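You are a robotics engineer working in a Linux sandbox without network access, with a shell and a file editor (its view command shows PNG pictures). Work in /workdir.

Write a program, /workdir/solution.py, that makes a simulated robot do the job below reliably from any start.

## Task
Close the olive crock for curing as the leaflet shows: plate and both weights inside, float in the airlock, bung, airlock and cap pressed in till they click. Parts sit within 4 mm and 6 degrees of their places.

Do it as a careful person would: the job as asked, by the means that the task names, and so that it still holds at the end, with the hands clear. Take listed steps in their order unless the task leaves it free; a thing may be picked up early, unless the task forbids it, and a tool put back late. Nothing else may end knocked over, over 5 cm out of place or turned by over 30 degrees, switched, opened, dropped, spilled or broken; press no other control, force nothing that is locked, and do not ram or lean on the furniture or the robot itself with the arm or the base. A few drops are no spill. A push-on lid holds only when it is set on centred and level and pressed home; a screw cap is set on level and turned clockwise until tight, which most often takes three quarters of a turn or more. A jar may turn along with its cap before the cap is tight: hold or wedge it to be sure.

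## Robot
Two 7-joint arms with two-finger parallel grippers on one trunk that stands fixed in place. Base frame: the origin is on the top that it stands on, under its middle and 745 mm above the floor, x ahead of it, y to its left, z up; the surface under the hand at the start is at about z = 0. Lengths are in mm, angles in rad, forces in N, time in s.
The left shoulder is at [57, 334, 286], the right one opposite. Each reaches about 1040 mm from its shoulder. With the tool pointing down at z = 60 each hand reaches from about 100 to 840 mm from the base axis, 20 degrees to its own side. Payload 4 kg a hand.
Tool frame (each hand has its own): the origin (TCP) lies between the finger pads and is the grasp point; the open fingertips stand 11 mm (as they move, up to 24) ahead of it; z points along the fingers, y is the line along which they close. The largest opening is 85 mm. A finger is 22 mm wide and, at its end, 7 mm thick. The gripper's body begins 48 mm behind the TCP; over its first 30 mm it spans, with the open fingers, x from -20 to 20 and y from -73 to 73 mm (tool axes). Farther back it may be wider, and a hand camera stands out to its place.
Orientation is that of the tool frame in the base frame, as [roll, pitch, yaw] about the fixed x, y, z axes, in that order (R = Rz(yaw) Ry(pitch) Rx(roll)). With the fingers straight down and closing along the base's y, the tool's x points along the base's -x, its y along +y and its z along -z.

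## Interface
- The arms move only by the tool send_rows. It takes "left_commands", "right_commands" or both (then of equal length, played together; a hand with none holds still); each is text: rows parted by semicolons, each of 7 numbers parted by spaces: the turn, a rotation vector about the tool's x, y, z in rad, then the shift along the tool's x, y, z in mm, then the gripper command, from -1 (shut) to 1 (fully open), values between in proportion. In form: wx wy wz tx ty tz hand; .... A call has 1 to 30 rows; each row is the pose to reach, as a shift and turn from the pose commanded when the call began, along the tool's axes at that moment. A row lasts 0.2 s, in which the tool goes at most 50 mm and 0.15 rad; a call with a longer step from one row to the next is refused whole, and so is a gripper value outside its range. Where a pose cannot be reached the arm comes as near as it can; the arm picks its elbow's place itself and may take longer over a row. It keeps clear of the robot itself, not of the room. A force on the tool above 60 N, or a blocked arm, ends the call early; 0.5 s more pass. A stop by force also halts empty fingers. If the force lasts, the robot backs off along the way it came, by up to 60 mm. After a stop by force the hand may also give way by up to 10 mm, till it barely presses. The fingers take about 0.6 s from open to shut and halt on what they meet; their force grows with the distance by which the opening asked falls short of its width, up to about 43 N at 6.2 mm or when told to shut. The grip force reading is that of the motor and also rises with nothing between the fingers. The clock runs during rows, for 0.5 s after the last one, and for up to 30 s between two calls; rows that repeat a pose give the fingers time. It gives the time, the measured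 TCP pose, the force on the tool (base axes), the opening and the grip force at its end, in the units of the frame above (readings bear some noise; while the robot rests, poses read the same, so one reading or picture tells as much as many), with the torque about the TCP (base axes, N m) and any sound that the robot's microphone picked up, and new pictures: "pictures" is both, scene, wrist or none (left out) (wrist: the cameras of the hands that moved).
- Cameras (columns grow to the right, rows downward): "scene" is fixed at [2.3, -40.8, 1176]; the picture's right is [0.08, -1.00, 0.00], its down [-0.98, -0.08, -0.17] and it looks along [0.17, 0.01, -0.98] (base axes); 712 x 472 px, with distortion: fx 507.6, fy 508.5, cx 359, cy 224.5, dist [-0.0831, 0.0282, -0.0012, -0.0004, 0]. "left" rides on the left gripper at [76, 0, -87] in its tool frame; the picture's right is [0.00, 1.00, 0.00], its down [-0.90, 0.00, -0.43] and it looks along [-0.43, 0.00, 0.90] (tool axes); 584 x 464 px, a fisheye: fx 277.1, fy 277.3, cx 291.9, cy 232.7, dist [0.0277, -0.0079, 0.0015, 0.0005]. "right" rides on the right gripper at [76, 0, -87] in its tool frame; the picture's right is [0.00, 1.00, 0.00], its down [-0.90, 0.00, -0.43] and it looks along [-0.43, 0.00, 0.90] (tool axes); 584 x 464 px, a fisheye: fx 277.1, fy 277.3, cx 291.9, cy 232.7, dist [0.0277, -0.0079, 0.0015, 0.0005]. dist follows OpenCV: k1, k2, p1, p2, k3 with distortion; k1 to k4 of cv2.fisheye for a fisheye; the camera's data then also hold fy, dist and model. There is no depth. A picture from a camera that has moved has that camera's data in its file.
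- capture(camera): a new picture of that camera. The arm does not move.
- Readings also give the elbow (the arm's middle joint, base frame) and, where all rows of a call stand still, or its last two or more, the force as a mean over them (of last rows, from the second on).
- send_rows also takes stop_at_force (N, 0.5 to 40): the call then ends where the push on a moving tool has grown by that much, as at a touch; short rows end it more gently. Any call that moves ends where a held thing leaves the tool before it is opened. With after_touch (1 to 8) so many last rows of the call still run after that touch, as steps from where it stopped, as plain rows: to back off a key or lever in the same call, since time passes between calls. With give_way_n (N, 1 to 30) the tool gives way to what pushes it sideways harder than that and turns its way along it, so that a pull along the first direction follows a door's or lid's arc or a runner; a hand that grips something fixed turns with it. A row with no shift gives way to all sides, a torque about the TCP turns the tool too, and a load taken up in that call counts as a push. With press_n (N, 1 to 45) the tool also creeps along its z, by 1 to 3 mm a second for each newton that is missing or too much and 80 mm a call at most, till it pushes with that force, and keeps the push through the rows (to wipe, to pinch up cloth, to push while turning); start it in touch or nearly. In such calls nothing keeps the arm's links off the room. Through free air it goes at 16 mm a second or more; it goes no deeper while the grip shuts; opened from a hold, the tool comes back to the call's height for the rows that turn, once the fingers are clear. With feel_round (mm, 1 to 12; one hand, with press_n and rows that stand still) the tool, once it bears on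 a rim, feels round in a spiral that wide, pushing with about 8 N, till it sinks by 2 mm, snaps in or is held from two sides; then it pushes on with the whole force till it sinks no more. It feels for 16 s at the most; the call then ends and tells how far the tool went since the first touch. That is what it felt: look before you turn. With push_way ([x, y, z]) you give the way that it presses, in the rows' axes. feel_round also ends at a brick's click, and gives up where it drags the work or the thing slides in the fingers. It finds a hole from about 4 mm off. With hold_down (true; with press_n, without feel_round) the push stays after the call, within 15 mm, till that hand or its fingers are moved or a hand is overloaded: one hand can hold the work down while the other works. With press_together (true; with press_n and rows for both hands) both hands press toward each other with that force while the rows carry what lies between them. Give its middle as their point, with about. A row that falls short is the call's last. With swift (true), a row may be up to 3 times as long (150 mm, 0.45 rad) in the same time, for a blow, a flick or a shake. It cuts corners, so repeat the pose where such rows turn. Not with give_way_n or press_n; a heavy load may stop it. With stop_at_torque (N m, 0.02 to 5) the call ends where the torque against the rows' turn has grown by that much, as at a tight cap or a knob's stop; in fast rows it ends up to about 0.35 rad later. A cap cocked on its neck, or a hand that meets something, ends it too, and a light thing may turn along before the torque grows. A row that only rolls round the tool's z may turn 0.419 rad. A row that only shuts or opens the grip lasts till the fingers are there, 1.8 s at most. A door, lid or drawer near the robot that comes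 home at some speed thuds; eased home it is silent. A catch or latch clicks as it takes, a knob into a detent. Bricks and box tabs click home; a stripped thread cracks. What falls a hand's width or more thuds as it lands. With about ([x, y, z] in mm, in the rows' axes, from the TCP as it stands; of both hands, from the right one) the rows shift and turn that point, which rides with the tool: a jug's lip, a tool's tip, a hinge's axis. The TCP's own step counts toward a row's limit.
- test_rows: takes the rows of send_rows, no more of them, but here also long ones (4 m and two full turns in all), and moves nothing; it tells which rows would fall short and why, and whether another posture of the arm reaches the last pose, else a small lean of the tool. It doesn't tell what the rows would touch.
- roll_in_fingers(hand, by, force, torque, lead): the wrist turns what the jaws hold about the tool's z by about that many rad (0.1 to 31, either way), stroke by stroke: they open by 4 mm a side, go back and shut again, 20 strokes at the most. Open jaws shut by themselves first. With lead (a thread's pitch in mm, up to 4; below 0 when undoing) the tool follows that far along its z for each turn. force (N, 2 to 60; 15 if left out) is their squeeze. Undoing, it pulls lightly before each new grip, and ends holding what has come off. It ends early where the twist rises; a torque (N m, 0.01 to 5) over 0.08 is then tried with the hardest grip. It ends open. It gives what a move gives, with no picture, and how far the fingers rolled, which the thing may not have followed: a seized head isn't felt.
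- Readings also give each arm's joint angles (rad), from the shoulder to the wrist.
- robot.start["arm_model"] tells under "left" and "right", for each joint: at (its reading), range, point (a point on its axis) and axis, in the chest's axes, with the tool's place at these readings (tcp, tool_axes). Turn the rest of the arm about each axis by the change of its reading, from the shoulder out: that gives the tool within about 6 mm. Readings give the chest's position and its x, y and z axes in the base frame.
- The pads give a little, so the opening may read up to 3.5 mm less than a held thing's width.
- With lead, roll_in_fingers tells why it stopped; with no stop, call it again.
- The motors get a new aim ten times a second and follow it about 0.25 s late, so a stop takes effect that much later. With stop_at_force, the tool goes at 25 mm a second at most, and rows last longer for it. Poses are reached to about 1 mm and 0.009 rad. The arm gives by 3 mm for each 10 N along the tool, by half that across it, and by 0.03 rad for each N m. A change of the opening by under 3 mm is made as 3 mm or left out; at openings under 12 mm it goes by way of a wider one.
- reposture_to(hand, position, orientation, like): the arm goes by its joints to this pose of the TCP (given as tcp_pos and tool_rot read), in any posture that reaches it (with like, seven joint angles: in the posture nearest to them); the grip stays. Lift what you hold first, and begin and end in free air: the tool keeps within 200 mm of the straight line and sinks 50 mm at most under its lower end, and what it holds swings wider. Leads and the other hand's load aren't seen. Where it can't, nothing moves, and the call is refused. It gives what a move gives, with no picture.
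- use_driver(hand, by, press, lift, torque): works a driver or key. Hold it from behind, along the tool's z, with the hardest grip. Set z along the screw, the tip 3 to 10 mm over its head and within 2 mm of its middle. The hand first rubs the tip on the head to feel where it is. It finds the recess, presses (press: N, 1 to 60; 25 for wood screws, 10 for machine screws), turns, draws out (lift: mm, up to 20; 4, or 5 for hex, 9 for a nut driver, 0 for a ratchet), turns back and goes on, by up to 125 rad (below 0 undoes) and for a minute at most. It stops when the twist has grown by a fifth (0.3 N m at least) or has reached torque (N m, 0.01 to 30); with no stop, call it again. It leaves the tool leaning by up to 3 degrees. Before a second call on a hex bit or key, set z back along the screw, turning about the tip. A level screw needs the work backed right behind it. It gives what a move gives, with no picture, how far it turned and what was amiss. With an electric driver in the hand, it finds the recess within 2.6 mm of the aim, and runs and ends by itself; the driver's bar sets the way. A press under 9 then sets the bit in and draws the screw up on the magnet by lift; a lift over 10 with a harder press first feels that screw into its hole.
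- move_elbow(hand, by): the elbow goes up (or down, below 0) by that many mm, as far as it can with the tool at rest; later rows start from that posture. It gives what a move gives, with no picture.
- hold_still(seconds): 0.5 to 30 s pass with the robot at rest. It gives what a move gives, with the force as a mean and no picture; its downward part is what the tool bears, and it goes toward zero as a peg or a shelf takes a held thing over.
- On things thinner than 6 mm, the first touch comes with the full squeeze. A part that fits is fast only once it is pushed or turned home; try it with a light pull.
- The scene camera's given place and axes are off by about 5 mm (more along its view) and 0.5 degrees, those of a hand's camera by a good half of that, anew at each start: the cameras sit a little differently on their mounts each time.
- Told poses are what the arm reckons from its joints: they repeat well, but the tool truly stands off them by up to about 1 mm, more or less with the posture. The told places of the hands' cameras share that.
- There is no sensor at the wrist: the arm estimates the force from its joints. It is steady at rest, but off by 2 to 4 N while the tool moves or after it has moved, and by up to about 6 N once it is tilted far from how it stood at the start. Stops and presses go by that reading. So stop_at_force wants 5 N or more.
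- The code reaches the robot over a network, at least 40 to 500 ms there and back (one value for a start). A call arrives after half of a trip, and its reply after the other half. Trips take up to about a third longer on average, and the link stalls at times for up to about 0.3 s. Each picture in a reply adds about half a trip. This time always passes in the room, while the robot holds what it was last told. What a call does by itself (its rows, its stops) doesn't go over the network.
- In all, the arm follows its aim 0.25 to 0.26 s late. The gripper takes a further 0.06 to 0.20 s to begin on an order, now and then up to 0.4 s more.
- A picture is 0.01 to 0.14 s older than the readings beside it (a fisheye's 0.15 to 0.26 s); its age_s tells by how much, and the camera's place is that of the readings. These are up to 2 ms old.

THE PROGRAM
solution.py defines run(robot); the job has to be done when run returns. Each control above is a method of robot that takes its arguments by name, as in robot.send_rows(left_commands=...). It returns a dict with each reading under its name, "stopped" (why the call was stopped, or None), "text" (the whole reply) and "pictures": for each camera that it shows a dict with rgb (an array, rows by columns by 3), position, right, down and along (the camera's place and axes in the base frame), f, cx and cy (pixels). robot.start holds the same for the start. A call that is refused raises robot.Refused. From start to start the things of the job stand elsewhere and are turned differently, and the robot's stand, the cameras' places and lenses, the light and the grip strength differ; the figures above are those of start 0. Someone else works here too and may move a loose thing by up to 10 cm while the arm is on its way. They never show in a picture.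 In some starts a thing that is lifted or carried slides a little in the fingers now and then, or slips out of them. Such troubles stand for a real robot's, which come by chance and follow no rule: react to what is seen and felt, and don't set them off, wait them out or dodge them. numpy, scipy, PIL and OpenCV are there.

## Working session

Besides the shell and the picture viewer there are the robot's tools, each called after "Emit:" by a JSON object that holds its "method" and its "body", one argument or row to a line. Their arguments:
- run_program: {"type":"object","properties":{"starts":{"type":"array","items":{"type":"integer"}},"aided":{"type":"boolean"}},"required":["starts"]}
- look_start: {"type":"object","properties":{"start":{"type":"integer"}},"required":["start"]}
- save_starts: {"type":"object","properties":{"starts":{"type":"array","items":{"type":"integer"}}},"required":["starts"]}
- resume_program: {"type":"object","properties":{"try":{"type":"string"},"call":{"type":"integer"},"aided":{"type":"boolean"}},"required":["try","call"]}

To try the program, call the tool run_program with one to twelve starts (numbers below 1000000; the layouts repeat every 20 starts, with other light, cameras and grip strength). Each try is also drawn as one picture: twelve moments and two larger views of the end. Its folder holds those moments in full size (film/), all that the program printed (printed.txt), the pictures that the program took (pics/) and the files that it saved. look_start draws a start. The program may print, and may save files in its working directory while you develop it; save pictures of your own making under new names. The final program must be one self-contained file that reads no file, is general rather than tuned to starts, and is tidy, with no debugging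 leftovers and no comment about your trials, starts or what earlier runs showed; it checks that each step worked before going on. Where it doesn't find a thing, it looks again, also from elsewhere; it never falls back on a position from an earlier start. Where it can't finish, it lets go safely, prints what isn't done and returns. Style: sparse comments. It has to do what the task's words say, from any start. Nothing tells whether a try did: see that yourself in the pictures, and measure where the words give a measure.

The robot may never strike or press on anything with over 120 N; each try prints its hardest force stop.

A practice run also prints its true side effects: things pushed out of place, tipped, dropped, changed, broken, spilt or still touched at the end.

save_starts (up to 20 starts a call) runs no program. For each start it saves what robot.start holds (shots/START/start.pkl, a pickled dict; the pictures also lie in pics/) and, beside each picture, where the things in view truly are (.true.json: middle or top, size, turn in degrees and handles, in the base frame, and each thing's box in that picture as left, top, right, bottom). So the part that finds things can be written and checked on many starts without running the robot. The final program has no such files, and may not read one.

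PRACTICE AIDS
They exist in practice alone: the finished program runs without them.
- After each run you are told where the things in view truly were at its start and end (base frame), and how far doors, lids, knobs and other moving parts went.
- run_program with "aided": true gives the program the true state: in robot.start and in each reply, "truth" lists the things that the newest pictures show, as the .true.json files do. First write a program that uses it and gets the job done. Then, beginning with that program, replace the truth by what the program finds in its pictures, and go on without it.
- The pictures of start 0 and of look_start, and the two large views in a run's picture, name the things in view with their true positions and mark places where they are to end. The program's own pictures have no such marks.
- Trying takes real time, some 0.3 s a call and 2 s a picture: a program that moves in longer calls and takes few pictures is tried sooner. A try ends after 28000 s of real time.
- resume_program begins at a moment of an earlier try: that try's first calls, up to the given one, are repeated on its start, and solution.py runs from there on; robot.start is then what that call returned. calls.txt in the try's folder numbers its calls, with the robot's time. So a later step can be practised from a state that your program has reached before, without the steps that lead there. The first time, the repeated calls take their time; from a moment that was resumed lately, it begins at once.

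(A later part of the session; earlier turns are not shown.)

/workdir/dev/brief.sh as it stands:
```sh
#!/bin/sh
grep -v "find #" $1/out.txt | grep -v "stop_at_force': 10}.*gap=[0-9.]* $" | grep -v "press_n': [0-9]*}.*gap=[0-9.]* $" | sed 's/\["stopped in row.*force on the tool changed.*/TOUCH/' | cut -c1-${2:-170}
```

Emit:
{"method": "run_program", "body": {
  "starts": [69,70,71,72,73,74,75,76],
  "aided": true
}}

```text
start 69: the program ran to its end; ended at 506 s after 339 calls; force stops 0; side effects: none; picture: runs/026_start69/film.png
truly, at the start (base frame, mm): olive crock middle [397.0, 193.0, 58.0], turned 2.0 degrees; pressing plate middle [316.0, 556.0, 24.0], turned -65.0 degrees; half-moon weight middle [236.0, 390.0, 22.0], turned 153.0 degrees; half-moon weight middle [370.0, 407.0, 22.0], turned 85.0 degrees; crock lid middle [345.0, -153.0, 22.0], turned -90.0 degrees; airlock float middle [343.0, -303.0, 25.0], turned -90.0 degrees; rubber bung middle [94.0, -117.0, 14.0], turned 39.0 degrees; airlock body middle [440.0, -308.0, 38.0], turned -90.0 degrees; airlock cap middle [455.0, -220.0, 13.0], turned -90.0 degrees; olive crock leaflet middle [612.0, 214.0, 133.0], turned -90.0 degrees; airlock tray middle [355.0, -208.0, 11.0], turned -90.0 degrees; weights tray middle [330.0, 483.0, 6.0], turned -95.0 degrees
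truly, at the end (base frame, mm): olive crock middle [397.0, 194.0, 58.0], turned 2.0 degrees; pressing plate middle [397.0, 194.0, 81.0], turned -112.0 degrees; half-moon weight middle [430.0, 182.0, 83.0], turned -112.0 degrees; half-moon weight middle [366.0, 207.0, 83.0], turned 68.0 degrees; crock lid middle [396.0, 194.0, 125.0], turned -63.0 degrees; airlock float middle [395.0, 194.0, 180.0], turned -41.0 degrees; rubber bung middle [396.0, 194.0, 144.0], turned 52.0 degrees; airlock body middle [396.0, 194.0, 174.0], turned -33.0 degrees; airlock cap middle [396.0, 194.0, 204.0], turned -48.0 degrees; balcony door left sash middle [289.0, 741.0, 362.0], slid to 0.0 (shut 0.0, open 600.0); weights tray middle [330.0, 483.0, 6.0], turned -95.0 degrees; airlock tray middle [355.0, -208.0, 11.0], turned -90.0 degrees
truly, parts that move: balcony door left sash slides from 0 (shut) to 600 (open) mm: 0 at the start, 0 to 0 on the way, 0 at the end
the plate is not where it was

start 70: the program ran to its end; ended at 541 s after 333 calls; force stops 0; side effects: none; picture: runs/026_start70/film.png
truly, at the start (base frame, mm): olive crock middle [383.0, -91.0, 58.0], turned -13.0 degrees; pressing plate middle [331.0, 326.0, 24.0], turned -60.0 degrees; half-moon weight middle [290.0, 182.0, 22.0], turned -90.0 degrees; half-moon weight middle [398.0, 183.0, 22.0], turned 90.0 degrees; crock lid middle [345.0, -353.0, 22.0], turned -90.0 degrees; airlock float middle [343.0, -503.0, 25.0], turned -90.0 degrees; rubber bung middle [226.0, -382.0, 19.0], turned 177.0 degrees; airlock body middle [440.0, -508.0, 38.0], turned -90.0 degrees; airlock cap middle [455.0, -420.0, 13.0], turned -90.0 degrees; airlock tray middle [355.0, -408.0, 11.0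], turned -90.0 degrees; olive crock leaflet middle [612.0, -135.0, 133.0], turned -89.0 degrees
truly, at the end (base frame, mm): olive crock middle [383.0, -92.0, 58.0], turned -11.0 degrees; pressing plate middle [383.0, -92.0, 81.0], turned -141.0 degrees; half-moon weight middle [404.0, -117.0, 83.0], turned -141.0 degrees; half-moon weight middle [363.0, -67.0, 83.0], turned 39.0 degrees; crock lid middle [383.0, -93.0, 125.0], turned -49.0 degrees; airlock float middle [385.0, -93.0, 180.0], turned -24.0 degrees; rubber bung middle [383.0, -93.0, 144.0], turned -129.0 degrees; airlock body middle [383.0, -93.0, 174.0], turned -24.0 degrees; airlock cap middle [383.0, -93.0, 204.0], turned -39.0 degrees; balcony door left sash middle [289.0, 541.0, 362.0], slid to 0.0 (shut 0.0, open 600.0); airlock tray middle [355.0, -408.0, 11.0], turned -90.0 degrees; weights tray middle [351.0, 254.0, 6.0], turned -90.0 degrees
truly, parts that move: balcony door left sash slides from 0 (shut) to 600 (open) mm: 0 at the start, 0 to 0 on the way, 0 at the end

start 71: the program ran to its end; ended at 677 s after 406 calls; force stops 0; side effects: none; picture: runs/026_start71/film.png
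truly, at the start (base frame, mm): olive crock middle [393.0, 168.0, 58.0], turned -16.0 degrees; pressing plate middle [329.0, 569.0, 24.0], turned -60.0 degrees; half-moon weight middle [258.0, 385.0, 22.0], turned 149.0 degrees; half-moon weight middle [395.0, 425.0, 22.0], turned 90.0 degrees; crock lid middle [345.0, -153.0, 22.0], turned -90.0 degrees; airlock float middle [343.0, -303.0, 25.0], turned -90.0 degrees; rubber bung middle [225.0, -151.0, 19.0], turned -19.0 degrees; airlock body middle [440.0, -308.0, 38.0], turned -90.0 degrees; airlock cap middle [455.0, -220.0, 13.0], turned -90.0 degrees; olive crock leaflet middle [605.0, 127.0, 133.0], turned -90.0 degrees; airlock tray middle [355.0, -208.0, 11.0], turned -90.0 degrees; weights tray middle [348.0, 497.0, 6.0], turned -90.0 degrees
truly, at the end (base frame, mm): olive crock middle [393.0, 168.0, 58.0], turned -16.0 degrees; pressing plate middle [393.0, 168.0, 81.0], turned -116.0 degrees; half-moon weight middle [425.0, 152.0, 83.0], turned -116.0 degrees; half-moon weight middle [363.0, 184.0, 83.0], turned 64.0 degrees; crock lid middle [391.0, 167.0, 125.0], turned -64.0 degrees; airlock float middle [392.0, 166.0, 180.0], turned -42.0 degrees; rubber bung middle [391.0, 167.0, 144.0], turned -6.0 degrees; airlock body middle [391.0, 167.0, 174.0], turned -20.0 degrees; airlock cap middle [391.0, 167.0, 204.0], turned -52.0 degrees; balcony door left sash middle [289.0, 741.0, 362.0], slid to 0.0 (shut 0.0, open 600.0); weights tray middle [349.0, 497.0, 6.0], turned -90.0 degrees; airlock tray middle [355.0, -208.0, 11.0], turned -90.0 degrees
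truly, parts that move: balcony door left sash slides from 0 (shut) to 600 (open) mm: 0 at the start, 0 to 0 on the way, 0 at the end
the plate is not where it was
the fingers did not get round the plate
the fingers did not get round the plate
the fingers did not get round the plate
the left arm was stopped: stopped in row 14 (left hand): the held thing left the tool; the commanded pose is now the measured one

start 72: the program ran to its end; ended at 512 s after 340 calls; force stops 0; side effects: none; picture: runs/026_start72/film.png
truly, at the start (base frame, mm): olive crock middle [389.0, 121.0, 58.0], turned -170.0 degrees; pressing plate middle [312.0, 567.0, 24.0], turned -63.0 degrees; half-moon weight middle [253.0, 406.0, 22.0], turned -154.0 degrees; half-moon weight middle [372.0, 420.0, 22.0], turned 87.0 degrees; crock lid middle [345.0, -153.0, 22.0], turned -90.0 degrees; airlock float middle [343.0, -303.0, 25.0], turned -90.0 degrees; rubber bung middle [199.0, -83.0, 14.0], turned -111.0 degrees; airlock body middle [440.0, -308.0, 38.0], turned -90.0 degrees; airlock cap middle [455.0, -220.0, 13.0], turned -90.0 degrees; olive crock leaflet middle [605.0, 127.0, 133.0], turned -90.0 degrees; airlock tray middle [355.0, -208.0, 11.0], turned -90.0 degrees; weights tray middle [329.0, 494.0, 6.0], turned -93.0 degrees
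truly, at the end (base frame, mm): olive crock middle [389.0, 121.0, 58.0], turned -170.0 degrees; pressing plate middle [388.0, 120.0, 81.0], turned -123.0 degrees; half-moon weight middle [418.0, 101.0, 83.0], turned -123.0 degrees; half-moon weight middle [360.0, 139.0, 83.0], turned 57.0 degrees; crock lid middle [388.0, 122.0, 125.0], turned -66.0 degrees; airlock float middle [387.0, 123.0, 180.0], turned -45.0 degrees; rubber bung middle [388.0, 122.0, 144.0], turned -126.0 degrees; airlock body middle [388.0, 122.0, 174.0], turned -45.0 degrees; airlock cap middle [388.0, 122.0, 204.0], turned -51.0 degrees; balcony door left sash middle [289.0, 741.0, 362.0], slid to 0.0 (shut 0.0, open 600.0); weights tray middle [329.0, 494.0, 6.0], turned -93.0 degrees; airlock tray middle [355.0, -208.0, 11.0], turned -90.0 degrees
truly, parts that move: balcony door left sash slides from 0 (shut) to 600 (open) mm: 0 at the start, 0 to 0 on the way, 0 at the end
the plate is not where it was

start 73: the program ran to its end; ended at 583 s after 345 calls; force stops 0; side effects: none; picture: runs/026_start73/film.png
truly, at the start (base frame, mm): olive crock middle [341.0, -147.0, 58.0], turned -88.0 degrees; pressing plate middle [271.0, 269.0, 24.0], turned -63.0 degrees; half-moon weight middle [222.0, 128.0, 22.0], turned -93.0 degrees; half-moon weight middle [330.0, 122.0, 22.0], turned 87.0 degrees; crock lid middle [295.0, -403.0, 22.0], turned -90.0 degrees; airlock float middle [293.0, -553.0, 25.0], turned -90.0 degrees; rubber bung middle [222.0, -540.0, 19.0], turned 21.0 degrees; airlock body middle [390.0, -558.0, 38.0], turned -90.0 degrees; airlock cap middle [405.0, -470.0, 13.0], turned -90.0 degrees; olive crock leaflet middle [564.0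, -115.0, 133.0], turned -90.0 degrees; airlock tray middle [305.0, -458.0, 11.0], turned -90.0 degrees; grooved pillar middle [246.0, -563.0, -110.0], turned -90.0 degrees; folded teal t-shirt middle [455.0, -456.0, -148.0], turned -91.0 degrees
truly, at the end (base frame, mm): olive crock middle [341.0, -147.0, 58.0], turned -88.0 degrees; pressing plate middle [341.0, -149.0, 81.0], turned -149.0 degrees; half-moon weight middle [359.0, -178.0, 83.0], turned -149.0 degrees; half-moon weight middle [324.0, -119.0, 83.0], turned 31.0 degrees; crock lid middle [341.0, -150.0, 125.0], turned -43.0 degrees; airlock float middle [341.0, -151.0, 180.0], turned -15.0 degrees; rubber bung middle [341.0, -150.0, 144.0], turned 115.0 degrees; airlock body middle [341.0, -150.0, 174.0], turned -28.0 degrees; airlock cap middle [341.0, -150.0, 204.0], turned -45.0 degrees; balcony door left sash middle [239.0, 491.0, 362.0], slid to 0.0 (shut 0.0, open 600.0); airlock tray middle [305.0, -458.0, 11.0], turned -90.0 degrees; weights tray middle [287.0, 196.0, 6.0], turned -93.0 degrees
truly, parts that move: balcony door left sash slides from 0 (shut) to 600 (open) mm: 0 at the start, 0 to 0 on the way, 0 at the end
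the plate is not where it was

start 74: the program ran to its end; ended at 494 s after 330 calls; force stops 0; side effects: none; picture: runs/026_start74/film.png
truly, at the start (base frame, mm): olive crock middle [386.0, 111.0, 58.0], turned 79.0 degrees; pressing plate middle [335.0, 534.0, 24.0], turned -60.0 degrees; half-moon weight middle [293.0, 390.0, 22.0], turned -90.0 degrees; half-moon weight middle [402.0, 390.0, 22.0], turned 90.0 degrees; crock lid middle [345.0, -153.0, 22.0], turned -90.0 degrees; airlock float middle [343.0, -303.0, 25.0], turned -90.0 degrees; rubber bung middle [127.0, -209.0, 14.0], turned -12.0 degrees; airlock body middle [440.0, -308.0, 38.0], turned -90.0 degrees; airlock cap middle [455.0, -220.0, 13.0], turned -90.0 degrees; airlock tray middle [355.0, -208.0, 11.0], turned -90.0 degrees; olive crock leaflet middle [605.0, 127.0, 133.0], turned -90.0 degrees; weights tray middle [355.0, 462.0, 6.0], turned -90.0 degrees
truly, at the end (base frame, mm): olive crock middle [386.0, 111.0, 58.0], turned 79.0 degrees; pressing plate middle [386.0, 111.0, 81.0], turned -124.0 degrees; half-moon weight middle [414.0, 92.0, 83.0], turned -123.0 degrees; half-moon weight middle [358.0, 129.0, 83.0], turned 56.0 degrees; crock lid middle [386.0, 110.0, 125.0], turned -67.0 degrees; airlock float middle [386.0, 108.0, 180.0], turned -47.0 degrees; rubber bung middle [386.0, 110.0, 144.0], turned -21.0 degrees; airlock body middle [386.0, 110.0, 174.0], turned -37.0 degrees; airlock cap middle [386.0, 110.0, 204.0], turned -52.0 degrees; balcony door left sash middle [289.0, 741.0, 362.0], slid to 0.0 (shut 0.0, open 600.0); weights tray middle [355.0, 462.0, 6.0], turned -90.0 degrees; airlock tray middle [355.0, -208.0,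 11.0], turned -90.0 degrees
truly, parts that move: balcony door left sash slides from 0 (shut) to 600 (open) mm: 0 at the start, 0 to 0 on the way, 0 at the end

start 75: the program ran to its end; ended at 645 s after 355 calls; force stops 1, the hardest at 60 N; side effects: none; picture: runs/026_start75/film.png
truly, at the start (base frame, mm): olive crock middle [385.0, -82.0, 58.0], turned 15.0 degrees; pressing plate middle [312.0, 363.0, 24.0], turned -60.0 degrees; half-moon weight middle [274.0, 190.0, 22.0], turned 135.0 degrees; half-moon weight middle [380.0, 219.0, 22.0], turned 90.0 degrees; crock lid middle [345.0, -353.0, 22.0], turned -90.0 degrees; airlock float middle [343.0, -503.0, 25.0], turned -90.0 degrees; rubber bung middle [247.0, -482.0, 19.0], turned 165.0 degrees; airlock body middle [440.0, -508.0, 38.0], turned -90.0 degrees; airlock cap middle [455.0, -420.0, 13.0], turned -90.0 degrees; olive crock leaflet middle [605.0, -73.0, 133.0], turned -90.0 degrees; airlock tray middle [355.0, -408.0, 11.0], turned -90.0 degrees; grooved pillar middle [296.0, -513.0, -110.0], turned -90.0 degrees; grooved pillar middle [232.0, -513.0, -110.0], turned -90.0 degrees
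truly, at the end (base frame, mm): olive crock middle [385.0, -82.0, 58.0], turned 15.0 degrees; pressing plate middle [385.0, -83.0, 81.0], turned -142.0 degrees; half-moon weight middle [405.0, -110.0, 83.0], turned -142.0 degrees; half-moon weight middle [364.0, -56.0, 83.0], turned 38.0 degrees; crock lid middle [384.0, -82.0, 125.0], turned -49.0 degrees; airlock float middle [385.0, -81.0, 180.0], turned -4.0 degrees; rubber bung middle [384.0, -82.0, 144.0], turned -110.0 degrees; airlock body middle [384.0, -82.0, 174.0], turned -22.0 degrees; airlock cap middle [384.0, -82.0, 204.0], turned -41.0 degrees; balcony door left sash middle [289.0, 541.0, 362.0], slid to 0.0 (shut 0.0, open 600.0); weights tray middle [333.0, 291.0, 6.0], turned -90.0 degrees; airlock tray middle [355.0, -408.0, 11.0], turned -90.0 degrees
truly, parts that move: balcony door left sash slides from 0 (shut) to 600 (open) mm: 0 at the start, 0 to 0 on the way, 0 at the end
the float did not go in
the cap did not go in

start 76: the program ran to its end; ended at 568 s after 333 calls; force stops 0; side effects: none; picture: runs/026_start76/film.png
truly, at the start (base frame, mm): olive crock middle [375.0, 7.0, 58.0], turned -84.0 degrees; pressing plate middle [323.0, 393.0, 24.0], turned -59.0 degrees; half-moon weight middle [266.0, 228.0, 22.0], turned 34.0 degrees; half-moon weight middle [392.0, 251.0, 22.0], turned 91.0 degrees; crock lid middle [345.0, -303.0, 22.0], turned -90.0 degrees; airlock float middle [343.0, -453.0, 25.0], turned -90.0 degrees; rubber bung middle [128.0, -243.0, 14.0], turned -68.0 degrees; airlock body middle [440.0, -458.0, 38.0], turned -90.0 degrees; airlock cap middle [455.0, -370.0, 13.0], turned -90.0 degrees; olive crock leaflet middle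 [605.0, -23.0, 133.0], turned -90.0 degrees; airlock tray middle [355.0, -358.0, 11.0], turned -90.0 degrees
truly, at the end (base frame, mm): olive crock middle [376.0, 7.0, 58.0], turned -84.0 degrees; pressing plate middle [376.0, 8.0, 81.0], turned -136.0 degrees; half-moon weight middle [400.0, -16.0, 83.0], turned -136.0 degrees; half-moon weight middle [352.0, 33.0, 83.0], turned 44.0 degrees; crock lid middle [375.0, 5.0, 125.0], turned -44.0 degrees; airlock float middle [375.0, 6.0, 180.0], turned -16.0 degrees; rubber bung middle [375.0, 5.0, 144.0], turned -82.0 degrees; airlock body middle [375.0, 5.0, 174.0], turned -28.0 degrees; airlock cap middle [375.0, 5.0, 204.0], turned -27.0 degrees; balcony door left sash middle [289.0, 591.0, 362.0], slid to 0.0 (shut 0.0, open 600.0); weights tray middle [344.0, 321.0, 6.0], turned -89.0 degrees; airlock tray middle [355.0, -358.0, 11.0], turned -90.0 degrees
truly, parts that move: balcony door left sash slides from 0 (shut) to 600 (open) mm: 0 at the start, 0 to 0 on the way, 0 at the end
```

```bash
cd /workdir; dev/brief.sh runs/026_start71 170 | head -32; echo; grep -A40 "PLAN lid" runs/026_start73/out.txt | grep -v "stop_at_force': 10" | cut -c1-130;  echo; grep -A100 "PLAN float" runs/026_start75/out.txt | grep -v "stop_at_force': 10" | cut -c1-200
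```

```text
  mount left [ 0.66  3.22 -3.15] [-0.15 -0.04 -0.1 ]
  60.1 PLAN plate at [329.0, 570.0, 5.0] tilt 0 lean 0 relay False twist 4.50 room 56
the plate is not where it was
  79.4 PLAN plate at [321.0, 507.0, 4.0] tilt 0 lean 0 relay False twist 3.31 room 17
    92.8 left {'stop_at_force': 10} p=[320.7, 508.4, 66.1] F=[1.0, 0.2, 1.3] gap=28.5 TOUCH
the fingers did not get round the plate
  96.2 PLAN plate at [320.0, 508.0, 5.0] tilt 0 lean 0 relay False twist 3.26 room 19
   107.5 left {'stop_at_force': 10} p=[321.4, 508.4, 66.3] F=[1.2, 0.1, 2.5] gap=28.5 TOUCH
the fingers did not get round the plate
 110.7 PLAN plate at [320.0, 508.0, 4.0] tilt 0 lean 0 relay False twist 3.29 room 19
   120.8 left {'stop_at_force': 10} p=[320.9, 508.7, 66.4] F=[0.5, -1.4, 1.1] gap=28.5 TOUCH
the fingers did not get round the plate
 128.7 PLAN plate at [321.0, 510.0, 4.0] tilt 0 lean 0 relay False twist 4.58 room 37
   held [0.1, 0.0, 34.2] gap 6.0 from [320.5, 508.0, 4.7] err=[0.5, 0.0, -0.3] yaw=-0.3
   156.6 left  p=[346.6, 116.6, 177.1] F=[2.3, -0.6, 0.6] gap=0.0 ['stopped in row 14 (left hand): the held thing left the tool; the commanded pose is now the measured on
the left arm was stopped: stopped in row 14 (left hand): the held thing left the tool; the commanded pose is now the measured one
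  identify 3 tilt 1 yaw 77 [0.87, 0.91, 0.88] [342.0, 183.0, 115.0] err=[0.3, -0.0, 0.2] yaw=-0.6
 178.9 PLAN plate at [342.0, 183.0, 115.0] tilt 1 lean 0 relay False twist 1.83 room 167
   held [-0.4, 0.0, 33.9] gap 6.0 from [342.4, 183.1, 114.5] err=[0.3, 0.2, -0.5] yaw=0.6
   track #28 [-0.5, 0.0, 34.1] foot-seat 84.0 gap 6.0 err=[0.5, 0.9, -0.7] yaw=-0.3
   track #29 [-0.4, 0.0, 34.0] foot-seat 62.2 gap 6.0 err=[0.8, 0.3, -1.1] yaw=-0.2
   249.6 left {'stop_at_force': 7} p=[393.0, 168.6, 95.4] F=[0.7, -1.4, 1.7] gap=6.0 TOUCH
   inserted True off [0.2, 0.4, -0.6] foot-seat -0.6
 256.0 DONE plate off [1.0, 0.6, 0.0]
 256.0 PLAN weight at [400.0, 423.0, 6.0] tilt 0 lean 0 relay False twist 4.44 room 45
   held [0.3, -0.0, 41.6] gap 12.0 from [397.3, 425.4, 5.5] err=[-0.3, 0.4, 0.5] yaw=-0.5
   track #34 [0.2, 0.3, 42.1] foot-seat 78.6 gap 12.0 err=[0.2, 0.7, 0.3] yaw=-0.5
   track #35 [0.0, 0.2, 42.3] foot-seat 57.8 gap 12.0 err=[0.8, 0.7, 0.2] yaw=-0.1
   298.3 left {'stop_at_force': 7} p=[365.2, 183.6, 108.3] F=[0.7, -0.8, -1.2] gap=12.0 TOUCH
   inserted True off [0.6, 0.3, 0.0] foot-seat 0.0
 304.8 DONE weight off [1.0, 0.1, 0.0]
 304.8 PLAN weight at [264.0, 386.0, 6.0] tilt 0 lean -8 relay False twist 2.46 room 68

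 268.7 PLAN lid at [294.0, -404.0, 5.0] tilt 0 lean 0 relay False twist 4.50 room 60
   find #32 lid t0 r25: 0.79 [293.9, -405.0, 3.7] err=[-1.1, -2.0, -1.3]
   find #33 lid t0 r12: 0.68 [293.8, -405.2, 4.6] err=[-1.2, -2.2, -0.4]
   find #34 lid t0 r12: 0.61 [294.2, -403.4, 5.7] err=[-0.8, -0.4, 0.7]
   held [0.0, 0.0, 38.5] gap 44.0 from [294.2, -403.4, 6.0] err=[-0.8, -0.4, 1.0]
   track #35 [0.7, -0.6, 39.4] foot-seat 36.1 gap 44.0 err=[-0.7, -1.0, 0.4]
   find #35 crock t0 r20: 0.48 [339.6, -147.1, 0.0] err=[-1.4, -0.1, 0.0]
   track #36 [0.8, -0.8, 39.3] foot-seat 16.5 gap 44.0 err=[-1.1, -0.8, 0.3]
   306.4 right {'stop_at_force': 7} p=[341.0, -149.7, 147.5] F=[0.3, -0.3, -1.1] gap=44.0 ["stopped in row 4 (right hand): the for
   inserted True off [-0.5, 0.0, 0.1] foot-seat 0.1
   find #37 lid t0 r15: 0.60 [340.3, -149.9, 108.0] err=[-0.7, -0.9, 0.0]
 318.2 DONE lid off [-0.1, -0.3, 0.0]
 318.2 PLAN bung at [223.0, -547.0, 1.0] tilt 0 lean 0 relay False twist 1.71 room 25
   find #38 bung t0 r25: 0.87 [221.8, -539.8, 3.3] err=[-0.2, 0.2, -1.7]
   find #39 bung t0 r12: 0.86 [221.7, -540.4, 4.5] err=[-0.3, -0.4, -0.5]
   find #40 bung t0 r12: 0.81 [221.6, -540.3, 4.6] err=[-0.4, -0.3, -0.4]
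   held [0.3, -0.0, 36.5] gap 28.5 from [221.6, -540.4, 4.6] err=[-0.4, -0.4, -0.4]
   track #41 [-0.3, -0.7, 36.6] foot-seat 40.9 gap 28.5 err=[0.1, -1.0, -0.5]
   find #41 lid t0 r20: 0.64 [341.7, -150.5, 108.0] err=[0.7, -1.5, 0.0]
   track #42 [-0.6, -1.0, 36.8] foot-seat 19.8 gap 29.5 err=[-0.1, -1.1, -0.9]
   362.1 right {'stop_at_force': 7} p=[341.5, -151.0, 174.0] F=[-0.3, 0.3, 0.1] gap=29.5 ["stopped in row 4 (right hand): the forc
   track #43 [-0.4, -0.9, 36.7] foot-seat 7.3 gap 29.5 err=[0.3, -1.1, -0.7]
   365.4 right {'press_n': 10, 'feel_round': 3} p=[341.7, -151.3, 167.1] F=[-1.1, 0.3, 2.5] gap=29.5 ['the right tool went since t
   track #44 [-0.8, -0.9, 36.5] foot-seat 0.6 gap 29.5 err=[-0.4, -1.3, -0.7]
   inserted True off [0.2, 0.2, 0.6] foot-seat 0.6
   376.2 right {'stop_at_force': 6} p=[341.8, -150.4, 182.6] F=[0.8, 1.8, 2.3] gap=4.8 ["stopped in row 4 (right hand): the force 
   378.7 right {'press_n': 15} p=[342.0, -150.2, 182.4] F=[0.2, 0.5, 14.9] gap=4.8 
   381.1 right {'press_n': 25} p=[342.1, -150.3, 181.4] F=[-0.3, -1.8, 25.3] gap=5.5 ['heard: snap']
   find #45 bung t0 r15: 0.85 [341.5, -151.5, 130.0] err=[0.5, -1.5, 0.0]
 387.6 DONE bung off [0.1, -1.1, 0.0]
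 387.6 PLAN airlock at [392.0, -561.0, 8.0] tilt 0 lean 0 relay False twist 1.65 room 48
   find #46 airlock t0 r25: 0.90 [389.2, -558.3, 6.5] err=[-0.8, -0.3, -0.5]
   find #47 airlock t0 r12: 0.92 [389.6, -558.6, 7.3] err=[-0.4, -0.6, 0.3]
   find #48 airlock t0 r12: 0.92 [389.4, -558.6, 7.6] err=[-0.6, -0.6, 0.6]
   held [0.5, 0.0, 61.2] gap 36.0 from [389.5, -558.6, 7.5] err=[-0.5, -0.6, 0.5]

 471.6 PLAN float at [339.0, -506.0, 4.0] tilt 0 lean 0 relay False twist 4.49 room 72
   474.0 right  p=[342.3, -49.6, 305.4] F=[0.5, 1.6, 1.0] gap=44.5 ['stops so far: 1, the hardest at 60 N']
   486.1 right  p=[338.8, -507.0, 151.7] F=[0.5, 0.5, 0.0] gap=44.5 ['stops so far: 1, the hardest at 60 N']
   find #52 float t0 r25: 0.94 [343.2, -504.6, 3.1] err=[0.2, -1.6, -1.9]
   488.0 right  p=[342.5, -504.1, 140.6] F=[-1.4, 1.1, 0.6] gap=44.5 ['stops so far: 1, the hardest at 60 N']
   find #53 float t0 r12: 0.94 [343.1, -504.6, 3.9] err=[0.1, -1.6, -1.1]
   493.5 right  p=[343.4, -504.6, 87.6] F=[-1.2, 0.7, -1.0] gap=44.5 ['stops so far: 1, the hardest at 60 N']
   find #54 float t0 r12: 0.94 [343.3, -504.5, 4.6] err=[0.3, -1.5, -0.4]
   497.8 right  p=[343.9, -504.7, 52.3] F=[-1.6, 1.5, 0.6] gap=44.5 ['stops so far: 1, the hardest at 60 N']
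   499.1 right  p=[342.9, -504.1, 52.2] F=[-1.7, 0.7, 0.0] gap=44.5 ['stops so far: 1, the hardest at 60 N']
   500.6 right  p=[342.9, -504.0, 52.0] F=[-1.7, 1.0, 0.0] gap=21.5 ['stops so far: 1, the hardest at 60 N']
   502.3 right  p=[342.8, -503.8, 82.3] F=[-0.3, 1.0, 0.5] gap=21.5 ['stops so far: 1, the hardest at 60 N']
   held [0.2, 0.0, 47.6] gap 21.5 from [343.3, -504.5, 4.4] err=[0.3, -1.5, -0.6]
   504.7 right  p=[342.9, -505.4, 282.2] F=[0.9, -0.2, 1.2] gap=21.5 ['stops so far: 1, the hardest at 60 N']
   509.0 right  p=[407.6, -139.2, 283.6] F=[-0.6, 0.7, 1.1] gap=20.8 ['stops so far: 1, the hardest at 60 N']
   511.0 right  p=[408.0, -137.9, 282.9] F=[-1.2, -0.1, 1.6] gap=20.8 ['stops so far: 1, the hardest at 60 N']
   track #55 [0.1, -0.1, 46.0] foot-seat 76.9 gap 20.8 err=[1.3, -1.0, 0.9]
   find #55 airlock t0 r20: 0.91 [385.9, -81.6, 143.0] err=[0.9, -0.6, 0.0]
   513.3 right  p=[386.0, -80.9, 282.5] F=[-1.4, 1.2, 1.1] gap=20.8 ['stops so far: 1, the hardest at 60 N']
   514.8 right  p=[384.9, -81.8, 260.2] F=[-0.5, 0.8, 0.1] gap=20.8 ['stops so far: 1, the hardest at 60 N']
   track #56 [-0.1, -0.3, 46.0] foot-seat 54.2 gap 20.8 err=[1.0, -1.0, 0.0]
   516.6 right  p=[385.6, -81.6, 253.8] F=[0.0, 1.2, 0.7] gap=20.8 ['stops so far: 1, the hardest at 60 N']
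   519.1 right {'stop_at_force': 7} p=[386.5, -81.6, 229.6] F=[-1.7, 0.1, 2.1] gap=20.8 ['stops so far: 1, the hardest at 60 N', "stopped in row 6 (right hand): the force on the tool changed by as muc
   inserted False off [0.8, 0.0, 23.6] foot-seat 23.6
the float did not go in
   520.7 right  p=[385.8, -81.7, 305.6] F=[-0.7, 1.2, 0.2] gap=20.8 ['stops so far: 1, the hardest at 60 N']
   522.5 right  p=[409.3, -139.0, 280.5] F=[-1.1, 0.9, 1.6] gap=20.8 ['stops so far: 1, the hardest at 60 N']
   523.7 right  p=[409.5, -138.8, 280.5] F=[-1.1, 0.3, 1.4] gap=20.8 ['stops so far: 1, the hardest at 60 N']
   track #57 [-0.1, -0.1, 46.0] foot-seat 74.5 gap 20.8 err=[0.6, -0.8, 0.5]
   find #57 airlock t0 r20: 0.91 [385.7, -81.4, 143.0] err=[0.7, -0.4, 0.0]
   526.1 right  p=[384.5, -80.7, 281.8] F=[-1.1, 2.3, -0.4] gap=20.8 ['stops so far: 1, the hardest at 60 N']
   527.5 right  p=[385.7, -82.4, 259.8] F=[-1.4, 0.4, 1.1] gap=20.8 ['stops so far: 1, the hardest at 60 N']
   528.8 right  p=[385.8, -81.3, 259.5] F=[-0.4, 2.1, 0.9] gap=20.8 ['stops so far: 1, the hardest at 60 N']
   track #58 [-0.1, -0.2, 46.1] foot-seat 53.4 gap 20.8 err=[1.1, -0.3, 0.7]
   530.8 right  p=[385.6, -81.4, 254.6] F=[-1.5, 0.6, 1.7] gap=20.8 ['stops so far: 1, the hardest at 60 N']
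   532.1 right  p=[385.8, -81.1, 253.8] F=[-1.0, 0.9, 1.8] gap=20.8 ['stops so far: 1, the hardest at 60 N']
   534.2 right {'stop_at_force': 7} p=[386.3, -80.6, 229.5] F=[-1.2, 1.2, 3.5] gap=20.8 ['stops so far: 1, the hardest at 60 N']
   inserted True off [0.5, 0.4, 23.4] foot-seat 23.4
   535.9 right  p=[386.3, -80.5, 228.6] F=[-0.6, 0.8, 0.9] gap=43.5 ['stops so far: 1, the hardest at 60 N']
   537.5 right  p=[386.0, -80.7, 269.1] F=[-1.6, 0.4, -0.2] gap=43.5 ['stops so far: 1, the hardest at 60 N']
   538.7 right  p=[385.7, -81.0, 284.8] F=[-1.6, 1.8, 1.9] gap=43.5 ['stops so far: 1, the hardest at 60 N']
   540.2 right  p=[406.5, -133.8, 284.6] F=[-1.8, 2.3, 0.1] gap=43.5 ['stops so far: 1, the hardest at 60 N']
   541.4 right  p=[406.2, -134.1, 285.2] F=[-0.8, 1.9, 1.6] gap=43.5 ['stops so far: 1, the hardest at 60 N']
   find #59 float t0 r15: 0.94 [386.8, -81.2, 160.0] err=[0.8, -1.2, 0.0]
 541.4 DONE float off [1.3, 0.3, 0.0]
 541.4 PLAN cap at [452.0, -423.0, 3.0] tilt 0 lean 0 relay False twist 1.54 room 21
   543.9 right  p=[406.2, -134.0, 305.3] F=[-0.2, 0.4, 0.5] gap=65.5 ['stops so far: 1, the hardest at 60 N']
   556.1 right  p=[451.4, -422.7, 127.8] F=[-1.1, 2.1, 1.4] gap=65.5 ['stops so far: 1, the hardest at 60 N']
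   find #60 cap t0 r25: 0.94 [455.7, -420.1, 4.1] err=[0.7, -0.1, -0.9]
   558.0 right  p=[455.9, -420.2, 119.5] F=[0.0, 1.2, 1.3] gap=65.5 ['stops so far: 1, the hardest at 60 N']
   find #61 cap t0 r12: 0.95 [455.5, -420.6, 5.2] err=[0.5, -0.6, 0.2]
   563.3 right  p=[456.4, -420.1, 65.0] F=[-2.4, 0.1, 1.5] gap=65.5 ['stops so far: 1, the hardest at 60 N']
   find #62 cap t0 r12: 0.94 [455.3, -420.5, 5.5] err=[0.3, -0.5, 0.5]
   567.7 right  p=[455.9, -421.0, 30.8] F=[-0.8, 0.8, 0.3] gap=65.5 ['stops so far: 1, the hardest at 60 N']
   569.0 right  p=[454.8, -420.3, 30.8] F=[-0.6, 1.1, 1.4] gap=65.5 ['stops so far: 1, the hardest at 60 N']
   570.2 right  p=[455.6, -420.7, 30.8] F=[-1.1, 1.3, 1.1] gap=65.5 ['stops so far: 1, the hardest at 60 N']
   572.5 right  p=[455.7, -420.7, 30.9] F=[-1.2, 1.1, 1.3] gap=43.2 ['stops so far: 1, the hardest at 60 N']
   574.1 right  p=[455.8, -420.9, 60.6] F=[-1.2, 1.1, 0.2] gap=43.2 ['stops so far: 1, the hardest at 60 N']
   held [-0.1, 0.0, 25.4] gap 43.2 from [455.3, -420.6, 5.5] err=[0.3, -0.6, 0.5]
   576.6 right  p=[456.2, -421.2, 261.1] F=[-1.4, 0.6, -0.1] gap=43.2 ['stops so far: 1, the hardest at 60 N']
   580.4 right  p=[346.1, -30.7, 258.9] F=[-0.3, 1.8, 1.4] gap=42.8 ['stops so far: 1, the hardest at 60 N']
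   581.7 right  p=[348.0, -31.1, 260.6] F=[-0.6, -0.3, 1.1] gap=42.8 ['stops so far: 1, the hardest at 60 N']
   track #63 [-0.9, -0.1, 27.6] foot-seat 36.0 gap 42.8 err=[-0.0, -0.7, 0.4]
   find #63 airlock t0 r20: 0.92 [384.9, -81.8, 143.0] err=[-0.1, -0.8, 0.0]
   584.0 right  p=[384.5, -83.2, 260.7] F=[-0.4, 1.1, 1.1] gap=42.8 ['stops so far: 1, the hardest at 60 N']
   585.3 right  p=[385.4, -81.4, 241.3] F=[0.3, 0.4, 1.1] gap=42.8 ['stops so far: 1, the hardest at 60 N']
   586.8 right  p=[385.2, -82.9, 241.6] F=[-1.2, 1.7, -0.5] gap=42.8 ['stops so far: 1, the hardest at 60 N']
   track #64 [-1.2, -0.1, 27.8] foot-seat 16.8 gap 42.8 err=[-0.1, -0.9, 0.1]
   588.8 right  p=[385.9, -82.7, 236.2] F=[0.6, 2.7, 0.6] gap=42.8 ['stops so far: 1, the hardest at 60 N']
   590.1 right  p=[385.8, -82.8, 236.2] F=[-2.0, 0.0, 1.2] gap=42.8 ['stops so far: 1, the hardest at 60 N']
   591.3 right  p=[384.8, -82.5, 234.8] F=[-0.7, 2.0, 2.6] gap=42.8 ['stops so far: 1, the hardest at 60 N']
   592.6 right  p=[385.6, -82.7, 236.1] F=[-1.1, 1.9, 1.4] gap=42.8 ['stops so far: 1, the hardest at 60 N']
   594.1 right {'stop_at_force': 7} p=[385.9, -82.6, 233.4] F=[-1.0, 0.8, 3.0] gap=42.8 ['stops so far: 1, the hardest at 60 N', "stopped in row 3 (right hand): the force on the tool changed by as muc
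   track #65 [-0.8, -0.1, 27.2] foot-seat 9.2 gap 42.8 err=[0.1, -0.8, 0.4]
   597.9 right {'press_n': 10, 'feel_round': 3} p=[385.6, -82.4, 226.7] F=[-1.1, 0.7, 3.7] gap=42.8 ['the right tool went since the first touch: [-0.5, 0.2, -6.3]', 'stops so far: 1, the hardest at 60
   track #66 [-0.6, -0.2, 25.9] foot-seat 3.8 gap 42.8 err=[0.7, -0.7, 1.1] TILT=5
   inserted False off [0.7, 0.2, 3.8] foot-seat 3.8
the cap did not go in
   600.2 right  p=[385.6, -82.8, 304.3] F=[-0.9, 0.0, 1.4] gap=42.8 ['stops so far: 1, the hardest at 60 N']
   601.9 right  p=[346.5, -30.6, 259.9] F=[-0.8, 1.2, 1.3] gap=42.8 ['stops so far: 1, the hardest at 60 N']
   603.3 right  p=[346.5, -31.7, 261.2] F=[-1.9, 0.6, 1.0] gap=42.8 ['stops so far: 1, the hardest at 60 N']
   track #67 [-0.6, -0.0, 26.2] foot-seat 38.0 gap 42.8 err=[0.4, -1.2, 1.3] TILT=5
   find #67 airlock t0 r20: 0.91 [385.0, -82.2, 143.0] err=[0.0, -1.2, 0.0]
   605.7 right  p=[385.1, -83.0, 261.5] F=[-1.3, 0.7, 0.9] gap=42.8 ['stops so far: 1, the hardest at 60 N']
   607.1 right  p=[384.9, -82.4, 239.6] F=[-0.4, 1.0, 1.4] gap=42.8 ['stops so far: 1, the hardest at 60 N']
   track #68 [-0.5, -0.2, 25.7] foot-seat 16.9 gap 42.8 err=[1.2, -0.8, 1.8] TILT=5
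   609.0 right  p=[385.0, -82.5, 234.0] F=[-0.6, 0.5, 2.1] gap=42.8 ['stops so far: 1, the hardest at 60 N']
   610.8 right {'stop_at_force': 7} p=[385.6, -82.1, 226.3] F=[-0.7, 0.4, 3.4] gap=42.8 ['stops so far: 1, the hardest at 60 N', "stopped in row 4 (right hand): the force on the tool changed by as muc
   track #69 [-0.5, -0.1, 25.8] foot-seat 3.5 gap 42.8 err=[0.8, -0.8, 1.3] TILT=4
   inserted True off [0.6, 0.3, 3.5] foot-seat 3.5
   613.1 right  p=[385.4, -82.3, 225.8] F=[-0.2, 1.4, 1.0] gap=66.0 ['stops so far: 1, the hardest at 60 N']
   614.8 right  p=[385.2, -82.4, 265.8] F=[-1.9, 0.1, 1.1] gap=66.0 ['stops so far: 1, the hardest at 60 N']
   616.1 right  p=[385.1, -81.9, 245.4] F=[-1.3, 0.4, 1.5] gap=13.5 ['stops so far: 1, the hardest at 60 N']
   618.0 right {'stop_at_force': 6} p=[385.3, -81.6, 237.3] F=[-1.7, 1.5, 2.3] gap=13.5 ['stops so far: 1, the hardest at 60 N', "stopped in row 4 (right hand): the force on the tool changed by as muc
   620.4 right {'press_n': 15} p=[384.8, -81.9, 237.0] F=[-0.7, 2.1, 16.1] gap=13.5 ['stops so far: 1, the hardest at 60 N']
   622.9 right {'press_n': 25} p=[384.5, -81.8, 235.8] F=[-2.6, 0.1, 24.6] gap=13.5 ['heard: snap', 'stops so far: 1, the hardest at 60 N']
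   624.3 right  p=[382.9, -83.8, 243.8] F=[-2.0, 0.3, 0.6] gap=13.5 ['stops so far: 1, the hardest at 60 N']
```

```bash
cd /workdir; ls; wc -l src/*; cat build.sh; cat src/a_head.py src/b_parts.py
```

```text
__pycache__
build.sh
dev
final.py
pics
runs
shots
solution.py
src
start0
view
   77 src/a_head.py
   88 src/b_find.py
   93 src/b_parts.py
  138 src/b_view.py
  164 src/c_arm.py
  495 src/d_job.py
  239 src/job0.py
  318 src/job1.py
   22 src/parts0.py
   34 src/truth0.py
    2 src/x_d0.py
    3 src/x_d1.py
   24 src/x_drop.py
    1 src/x_k0.py
    1 src/x_k1.py
   45 src/x_lay.py
   16 src/x_see.py
   58 src/x_tip.py
   70 src/z_dev.py
 1888 total
#!/bin/sh
cd /workdir/src; cat a_head.py b_parts.py b_view.py b_find.py c_arm.py d_job.py > ../final.py
if [ "$1" = final ]; then cp ../final.py ../solution.py; else cat ../final.py z_dev.py $2 $3 > ../solution.py; fi
python3 -m py_compile ../solution.py
"""Closes the olive crock in the leaflet's order: plate, two weights, lid, bung, airlock, float, cap."""
from contextlib import suppress
from dataclasses import dataclass, replace
from itertools import cycle, product

import cv2
import numpy as np
from scipy.spatial.transform import Rotation

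UP = np.array([0.0, 0.0, 1.0])
FLAT = np.array([1.0, 1.0, 0.0])
FINGERS_DOWN = np.diag([-1.0, 1.0, -1.0])


class Trouble(Exception):
    """A step went wrong in a way that another attempt may mend."""


def unit(v):
    return v / (np.linalg.norm(v, axis=-1, keepdims=True) + 1e-12)


def wrap(angle):
    return (angle + np.pi) % (2 * np.pi) - np.pi


def turn(vector):
    return cv2.Rodrigues(np.asarray(vector, float))[0]


def turn_between(a, b):
    """Rotation vector, in the axes of a, that takes a to b."""
    return Rotation.from_matrix(a.T @ b).as_rotvec()


def heading(angle):
    return np.array([np.cos(angle), np.sin(angle), 0.0])


def tool_axes(yaw, lean=0.0):
    """Fingers down, camera toward -heading(yaw); a lean about the closing line raises the camera."""
    return turn(yaw * UP) @ FINGERS_DOWN @ turn([0, lean, 0])


class Pose:
    def __init__(self, p, R=np.eye(3)):
        self.p, self.R = np.array(p, float), np.array(R, float)

    def __matmul__(self, other):
        return Pose(self.place(other.p), self.R @ other.R)

    def __add__(self, shift):
        return Pose(self.p + shift, self.R)

    def place(self, points):
        return np.asarray(points) @ self.R.T + self.p

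    def inverse(self):
        return Pose(-self.R.T @ self.p, self.R.T)

    def at_height(self, z):
        return Pose(self.p * FLAT + z * UP, self.R)

    def apart(self, other):
        return np.linalg.norm((self.p - other.p)[:2])

    @property
    def yaw(self):
        return np.arctan2(self.R[1, 1], self.R[0, 1]) - np.pi / 2

    @property
    def tilt(self):
        return np.arccos(np.clip(self.R[2, 2], -1, 1))


def upright(p, yaw=0.0):
    return Pose(p, turn(yaw * UP))


def disc(radius, z):
    angles = np.radians(np.arange(0, 360, 5))
    return np.c_[radius * np.cos(angles), radius * np.sin(angles), np.full(len(angles), z)]


def drum(radius, low, high):
    return np.vstack([disc(radius, low), disc(radius, high)])


def slab(length, width, *heights):
    return np.array([(x * length / 2, y * width / 2, z) for x in (-1, 1) for y in (-1, 1) for z in heights])


def half_moon(*heights, radius=61.4, chord=5.3, handle=30.8):
    angles = np.linspace(np.arcsin(chord / radius), np.pi - np.arcsin(chord / radius), 37)
    return np.array([(radius * np.cos(a), radius * np.sin(a) - handle, z) for a in angles for z in heights])


@dataclass(frozen=True, eq=False)
class Part:
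    """A part's frame has its origin at the foot, under the handle's middle; z is up, x runs along a handle."""
    name: str
    radius: float
    height: float
    pieces: tuple       # convex point sets, each with its shade against what surrounds it
    colour: tuple       # ranges of hue, saturation and value
    stands: float = 0   # usual height of the foot when loose
    seat: float = 0     # height of the foot when fitted
    width: float = 0    # between the fingers
    hold: float = 0     # height at which the fingers take it
    floor: float = 0    # height that the fingertips keep above
    period: float = 0   # turn after which it looks the same; 0 if round
    tips: float = 0     # opening at which the fingertips press it till it clicks
    squeeze: float = 0  # opening asked for while it is held
    play: float = 22    # how much wider than the part the fingers open round it
    quality: float = 0.5  # that a match needs in a survey
    count: int = 1
    tilts: tuple = (0,)  # at which it can come to rest, in degrees

    def tinted(self, hsv):
        low, high = np.array(self.colour, np.float32).T
        hsv = np.where(hsv > [330, 2, 2], hsv - 360, hsv)
        return np.all((low <= hsv) & (hsv <= high), -1)

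    def lowest(self, up):
        return min((points @ up).min() for points, _ in self.pieces)

    @property
    def topples(self):
        return len(self.tilts) > 1

    @property
    def waist(self):
        return self.height + self.floor - self.hold - 2.5

    def middle(self, pose):
        return pose.place(self.height / 2 * UP)

    def swivels(self, pose):
        """Whether a turn about the vertical makes a difference."""
        return bool(self.period) or abs(pose.R[2, 2]) < 0.9


BRIGHT, DARK, ANY = 1, -1, 0
HUES = (-30, 330)
CROCK = Part('crock', 75, 115, ((disc(68.9, 114), ANY), (drum(75, 108, 113), ANY)), (HUES, (0, 1), (0, 1)))
OPEN_CROCK = replace(CROCK, colour=((40, 110), (0.25, 1), (0.03, 0.7)))
PLATE = Part('plate', 63.5, 38, ((slab(57.2, 5.7, 37.6), BRIGHT), (drum(63.4, 0, 4.6), BRIGHT)),
             (HUES, (0, 0.32), (0.2, 1)), stands=5, seat=62, width=6, hold=23, floor=10, period=np.pi,
             quality=0.65)
WEIGHT = Part('weight', 62, 34, ((half_moon(15.3), BRIGHT), (half_moon(0, 15.3), ANY)),
              ((20, 75), (0.08, 0.55), (0.18, 1)), stands=5, seat=66, width=12, hold=28, floor=17.5, period=2 * np.pi,
              play=14, quality=0.65, count=2)
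LID = Part('lid', 75, 33, ((disc(10.15, 32.4), DARK), (drum(21.9, 26, 32), ANY), (drum(74.9, 7, 13), ANY)),
           ((0, 32), (0.12, 1), (0.15, 1)), stands=5, seat=108, width=44, hold=28, floor=17, quality=0.6)
BUNG = Part('bung', 15, 27, ((disc(4.6, 26.8), DARK), (drum(14.9, 11, 26.8), DARK),
                             (np.vstack([disc(8.5, 0.6), disc(10.1, 11)]), ANY), (disc(3.5, 0), DARK)),
            (HUES, (0, 0.5), (0, 0.33)), stands=2, seat=130, width=30, hold=25, floor=13, tips=6, squeeze=26,
            tilts=(0, 61, 90, 180))
AIRLOCK = Part('airlock', 18, 62, ((disc(15.45, 62), DARK), (disc(18.15, 62), BRIGHT), (drum(18.15, 14.5, 62), BRIGHT),
                                   (drum(4.1, 0, 14.5), BRIGHT)),
               (HUES, (0, 0.42), (0.28, 1)), stands=7, seat=143, width=36, hold=50, floor=38, tips=24, tilts=(0, 90, 180))
FLOAT = Part('float', 11, 40, ((drum(10.5, 0, 38.7), ANY), (disc(8.1, 0), DARK)),
             ((34, 65), (0.48, 1), (0.35, 1)), stands=5, seat=160, width=22, hold=33, floor=24, tilts=(0, 90, 180))
CAP = Part('cap', 22, 15, ((drum(21.4, 0, 13.8), ANY), (disc(18.1, 0), DARK)),
           ((-20, 12), (0.5, 1), (0.2, 1)), stands=5, seat=197, width=44, hold=16, floor=3.5, tips=14, tilts=(0, 90, 180))


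def fingertip(gap):
    """How far the fingertips stand ahead of the TCP at this opening."""
    return 24 - 13 * (gap / 85) ** 2.6
```

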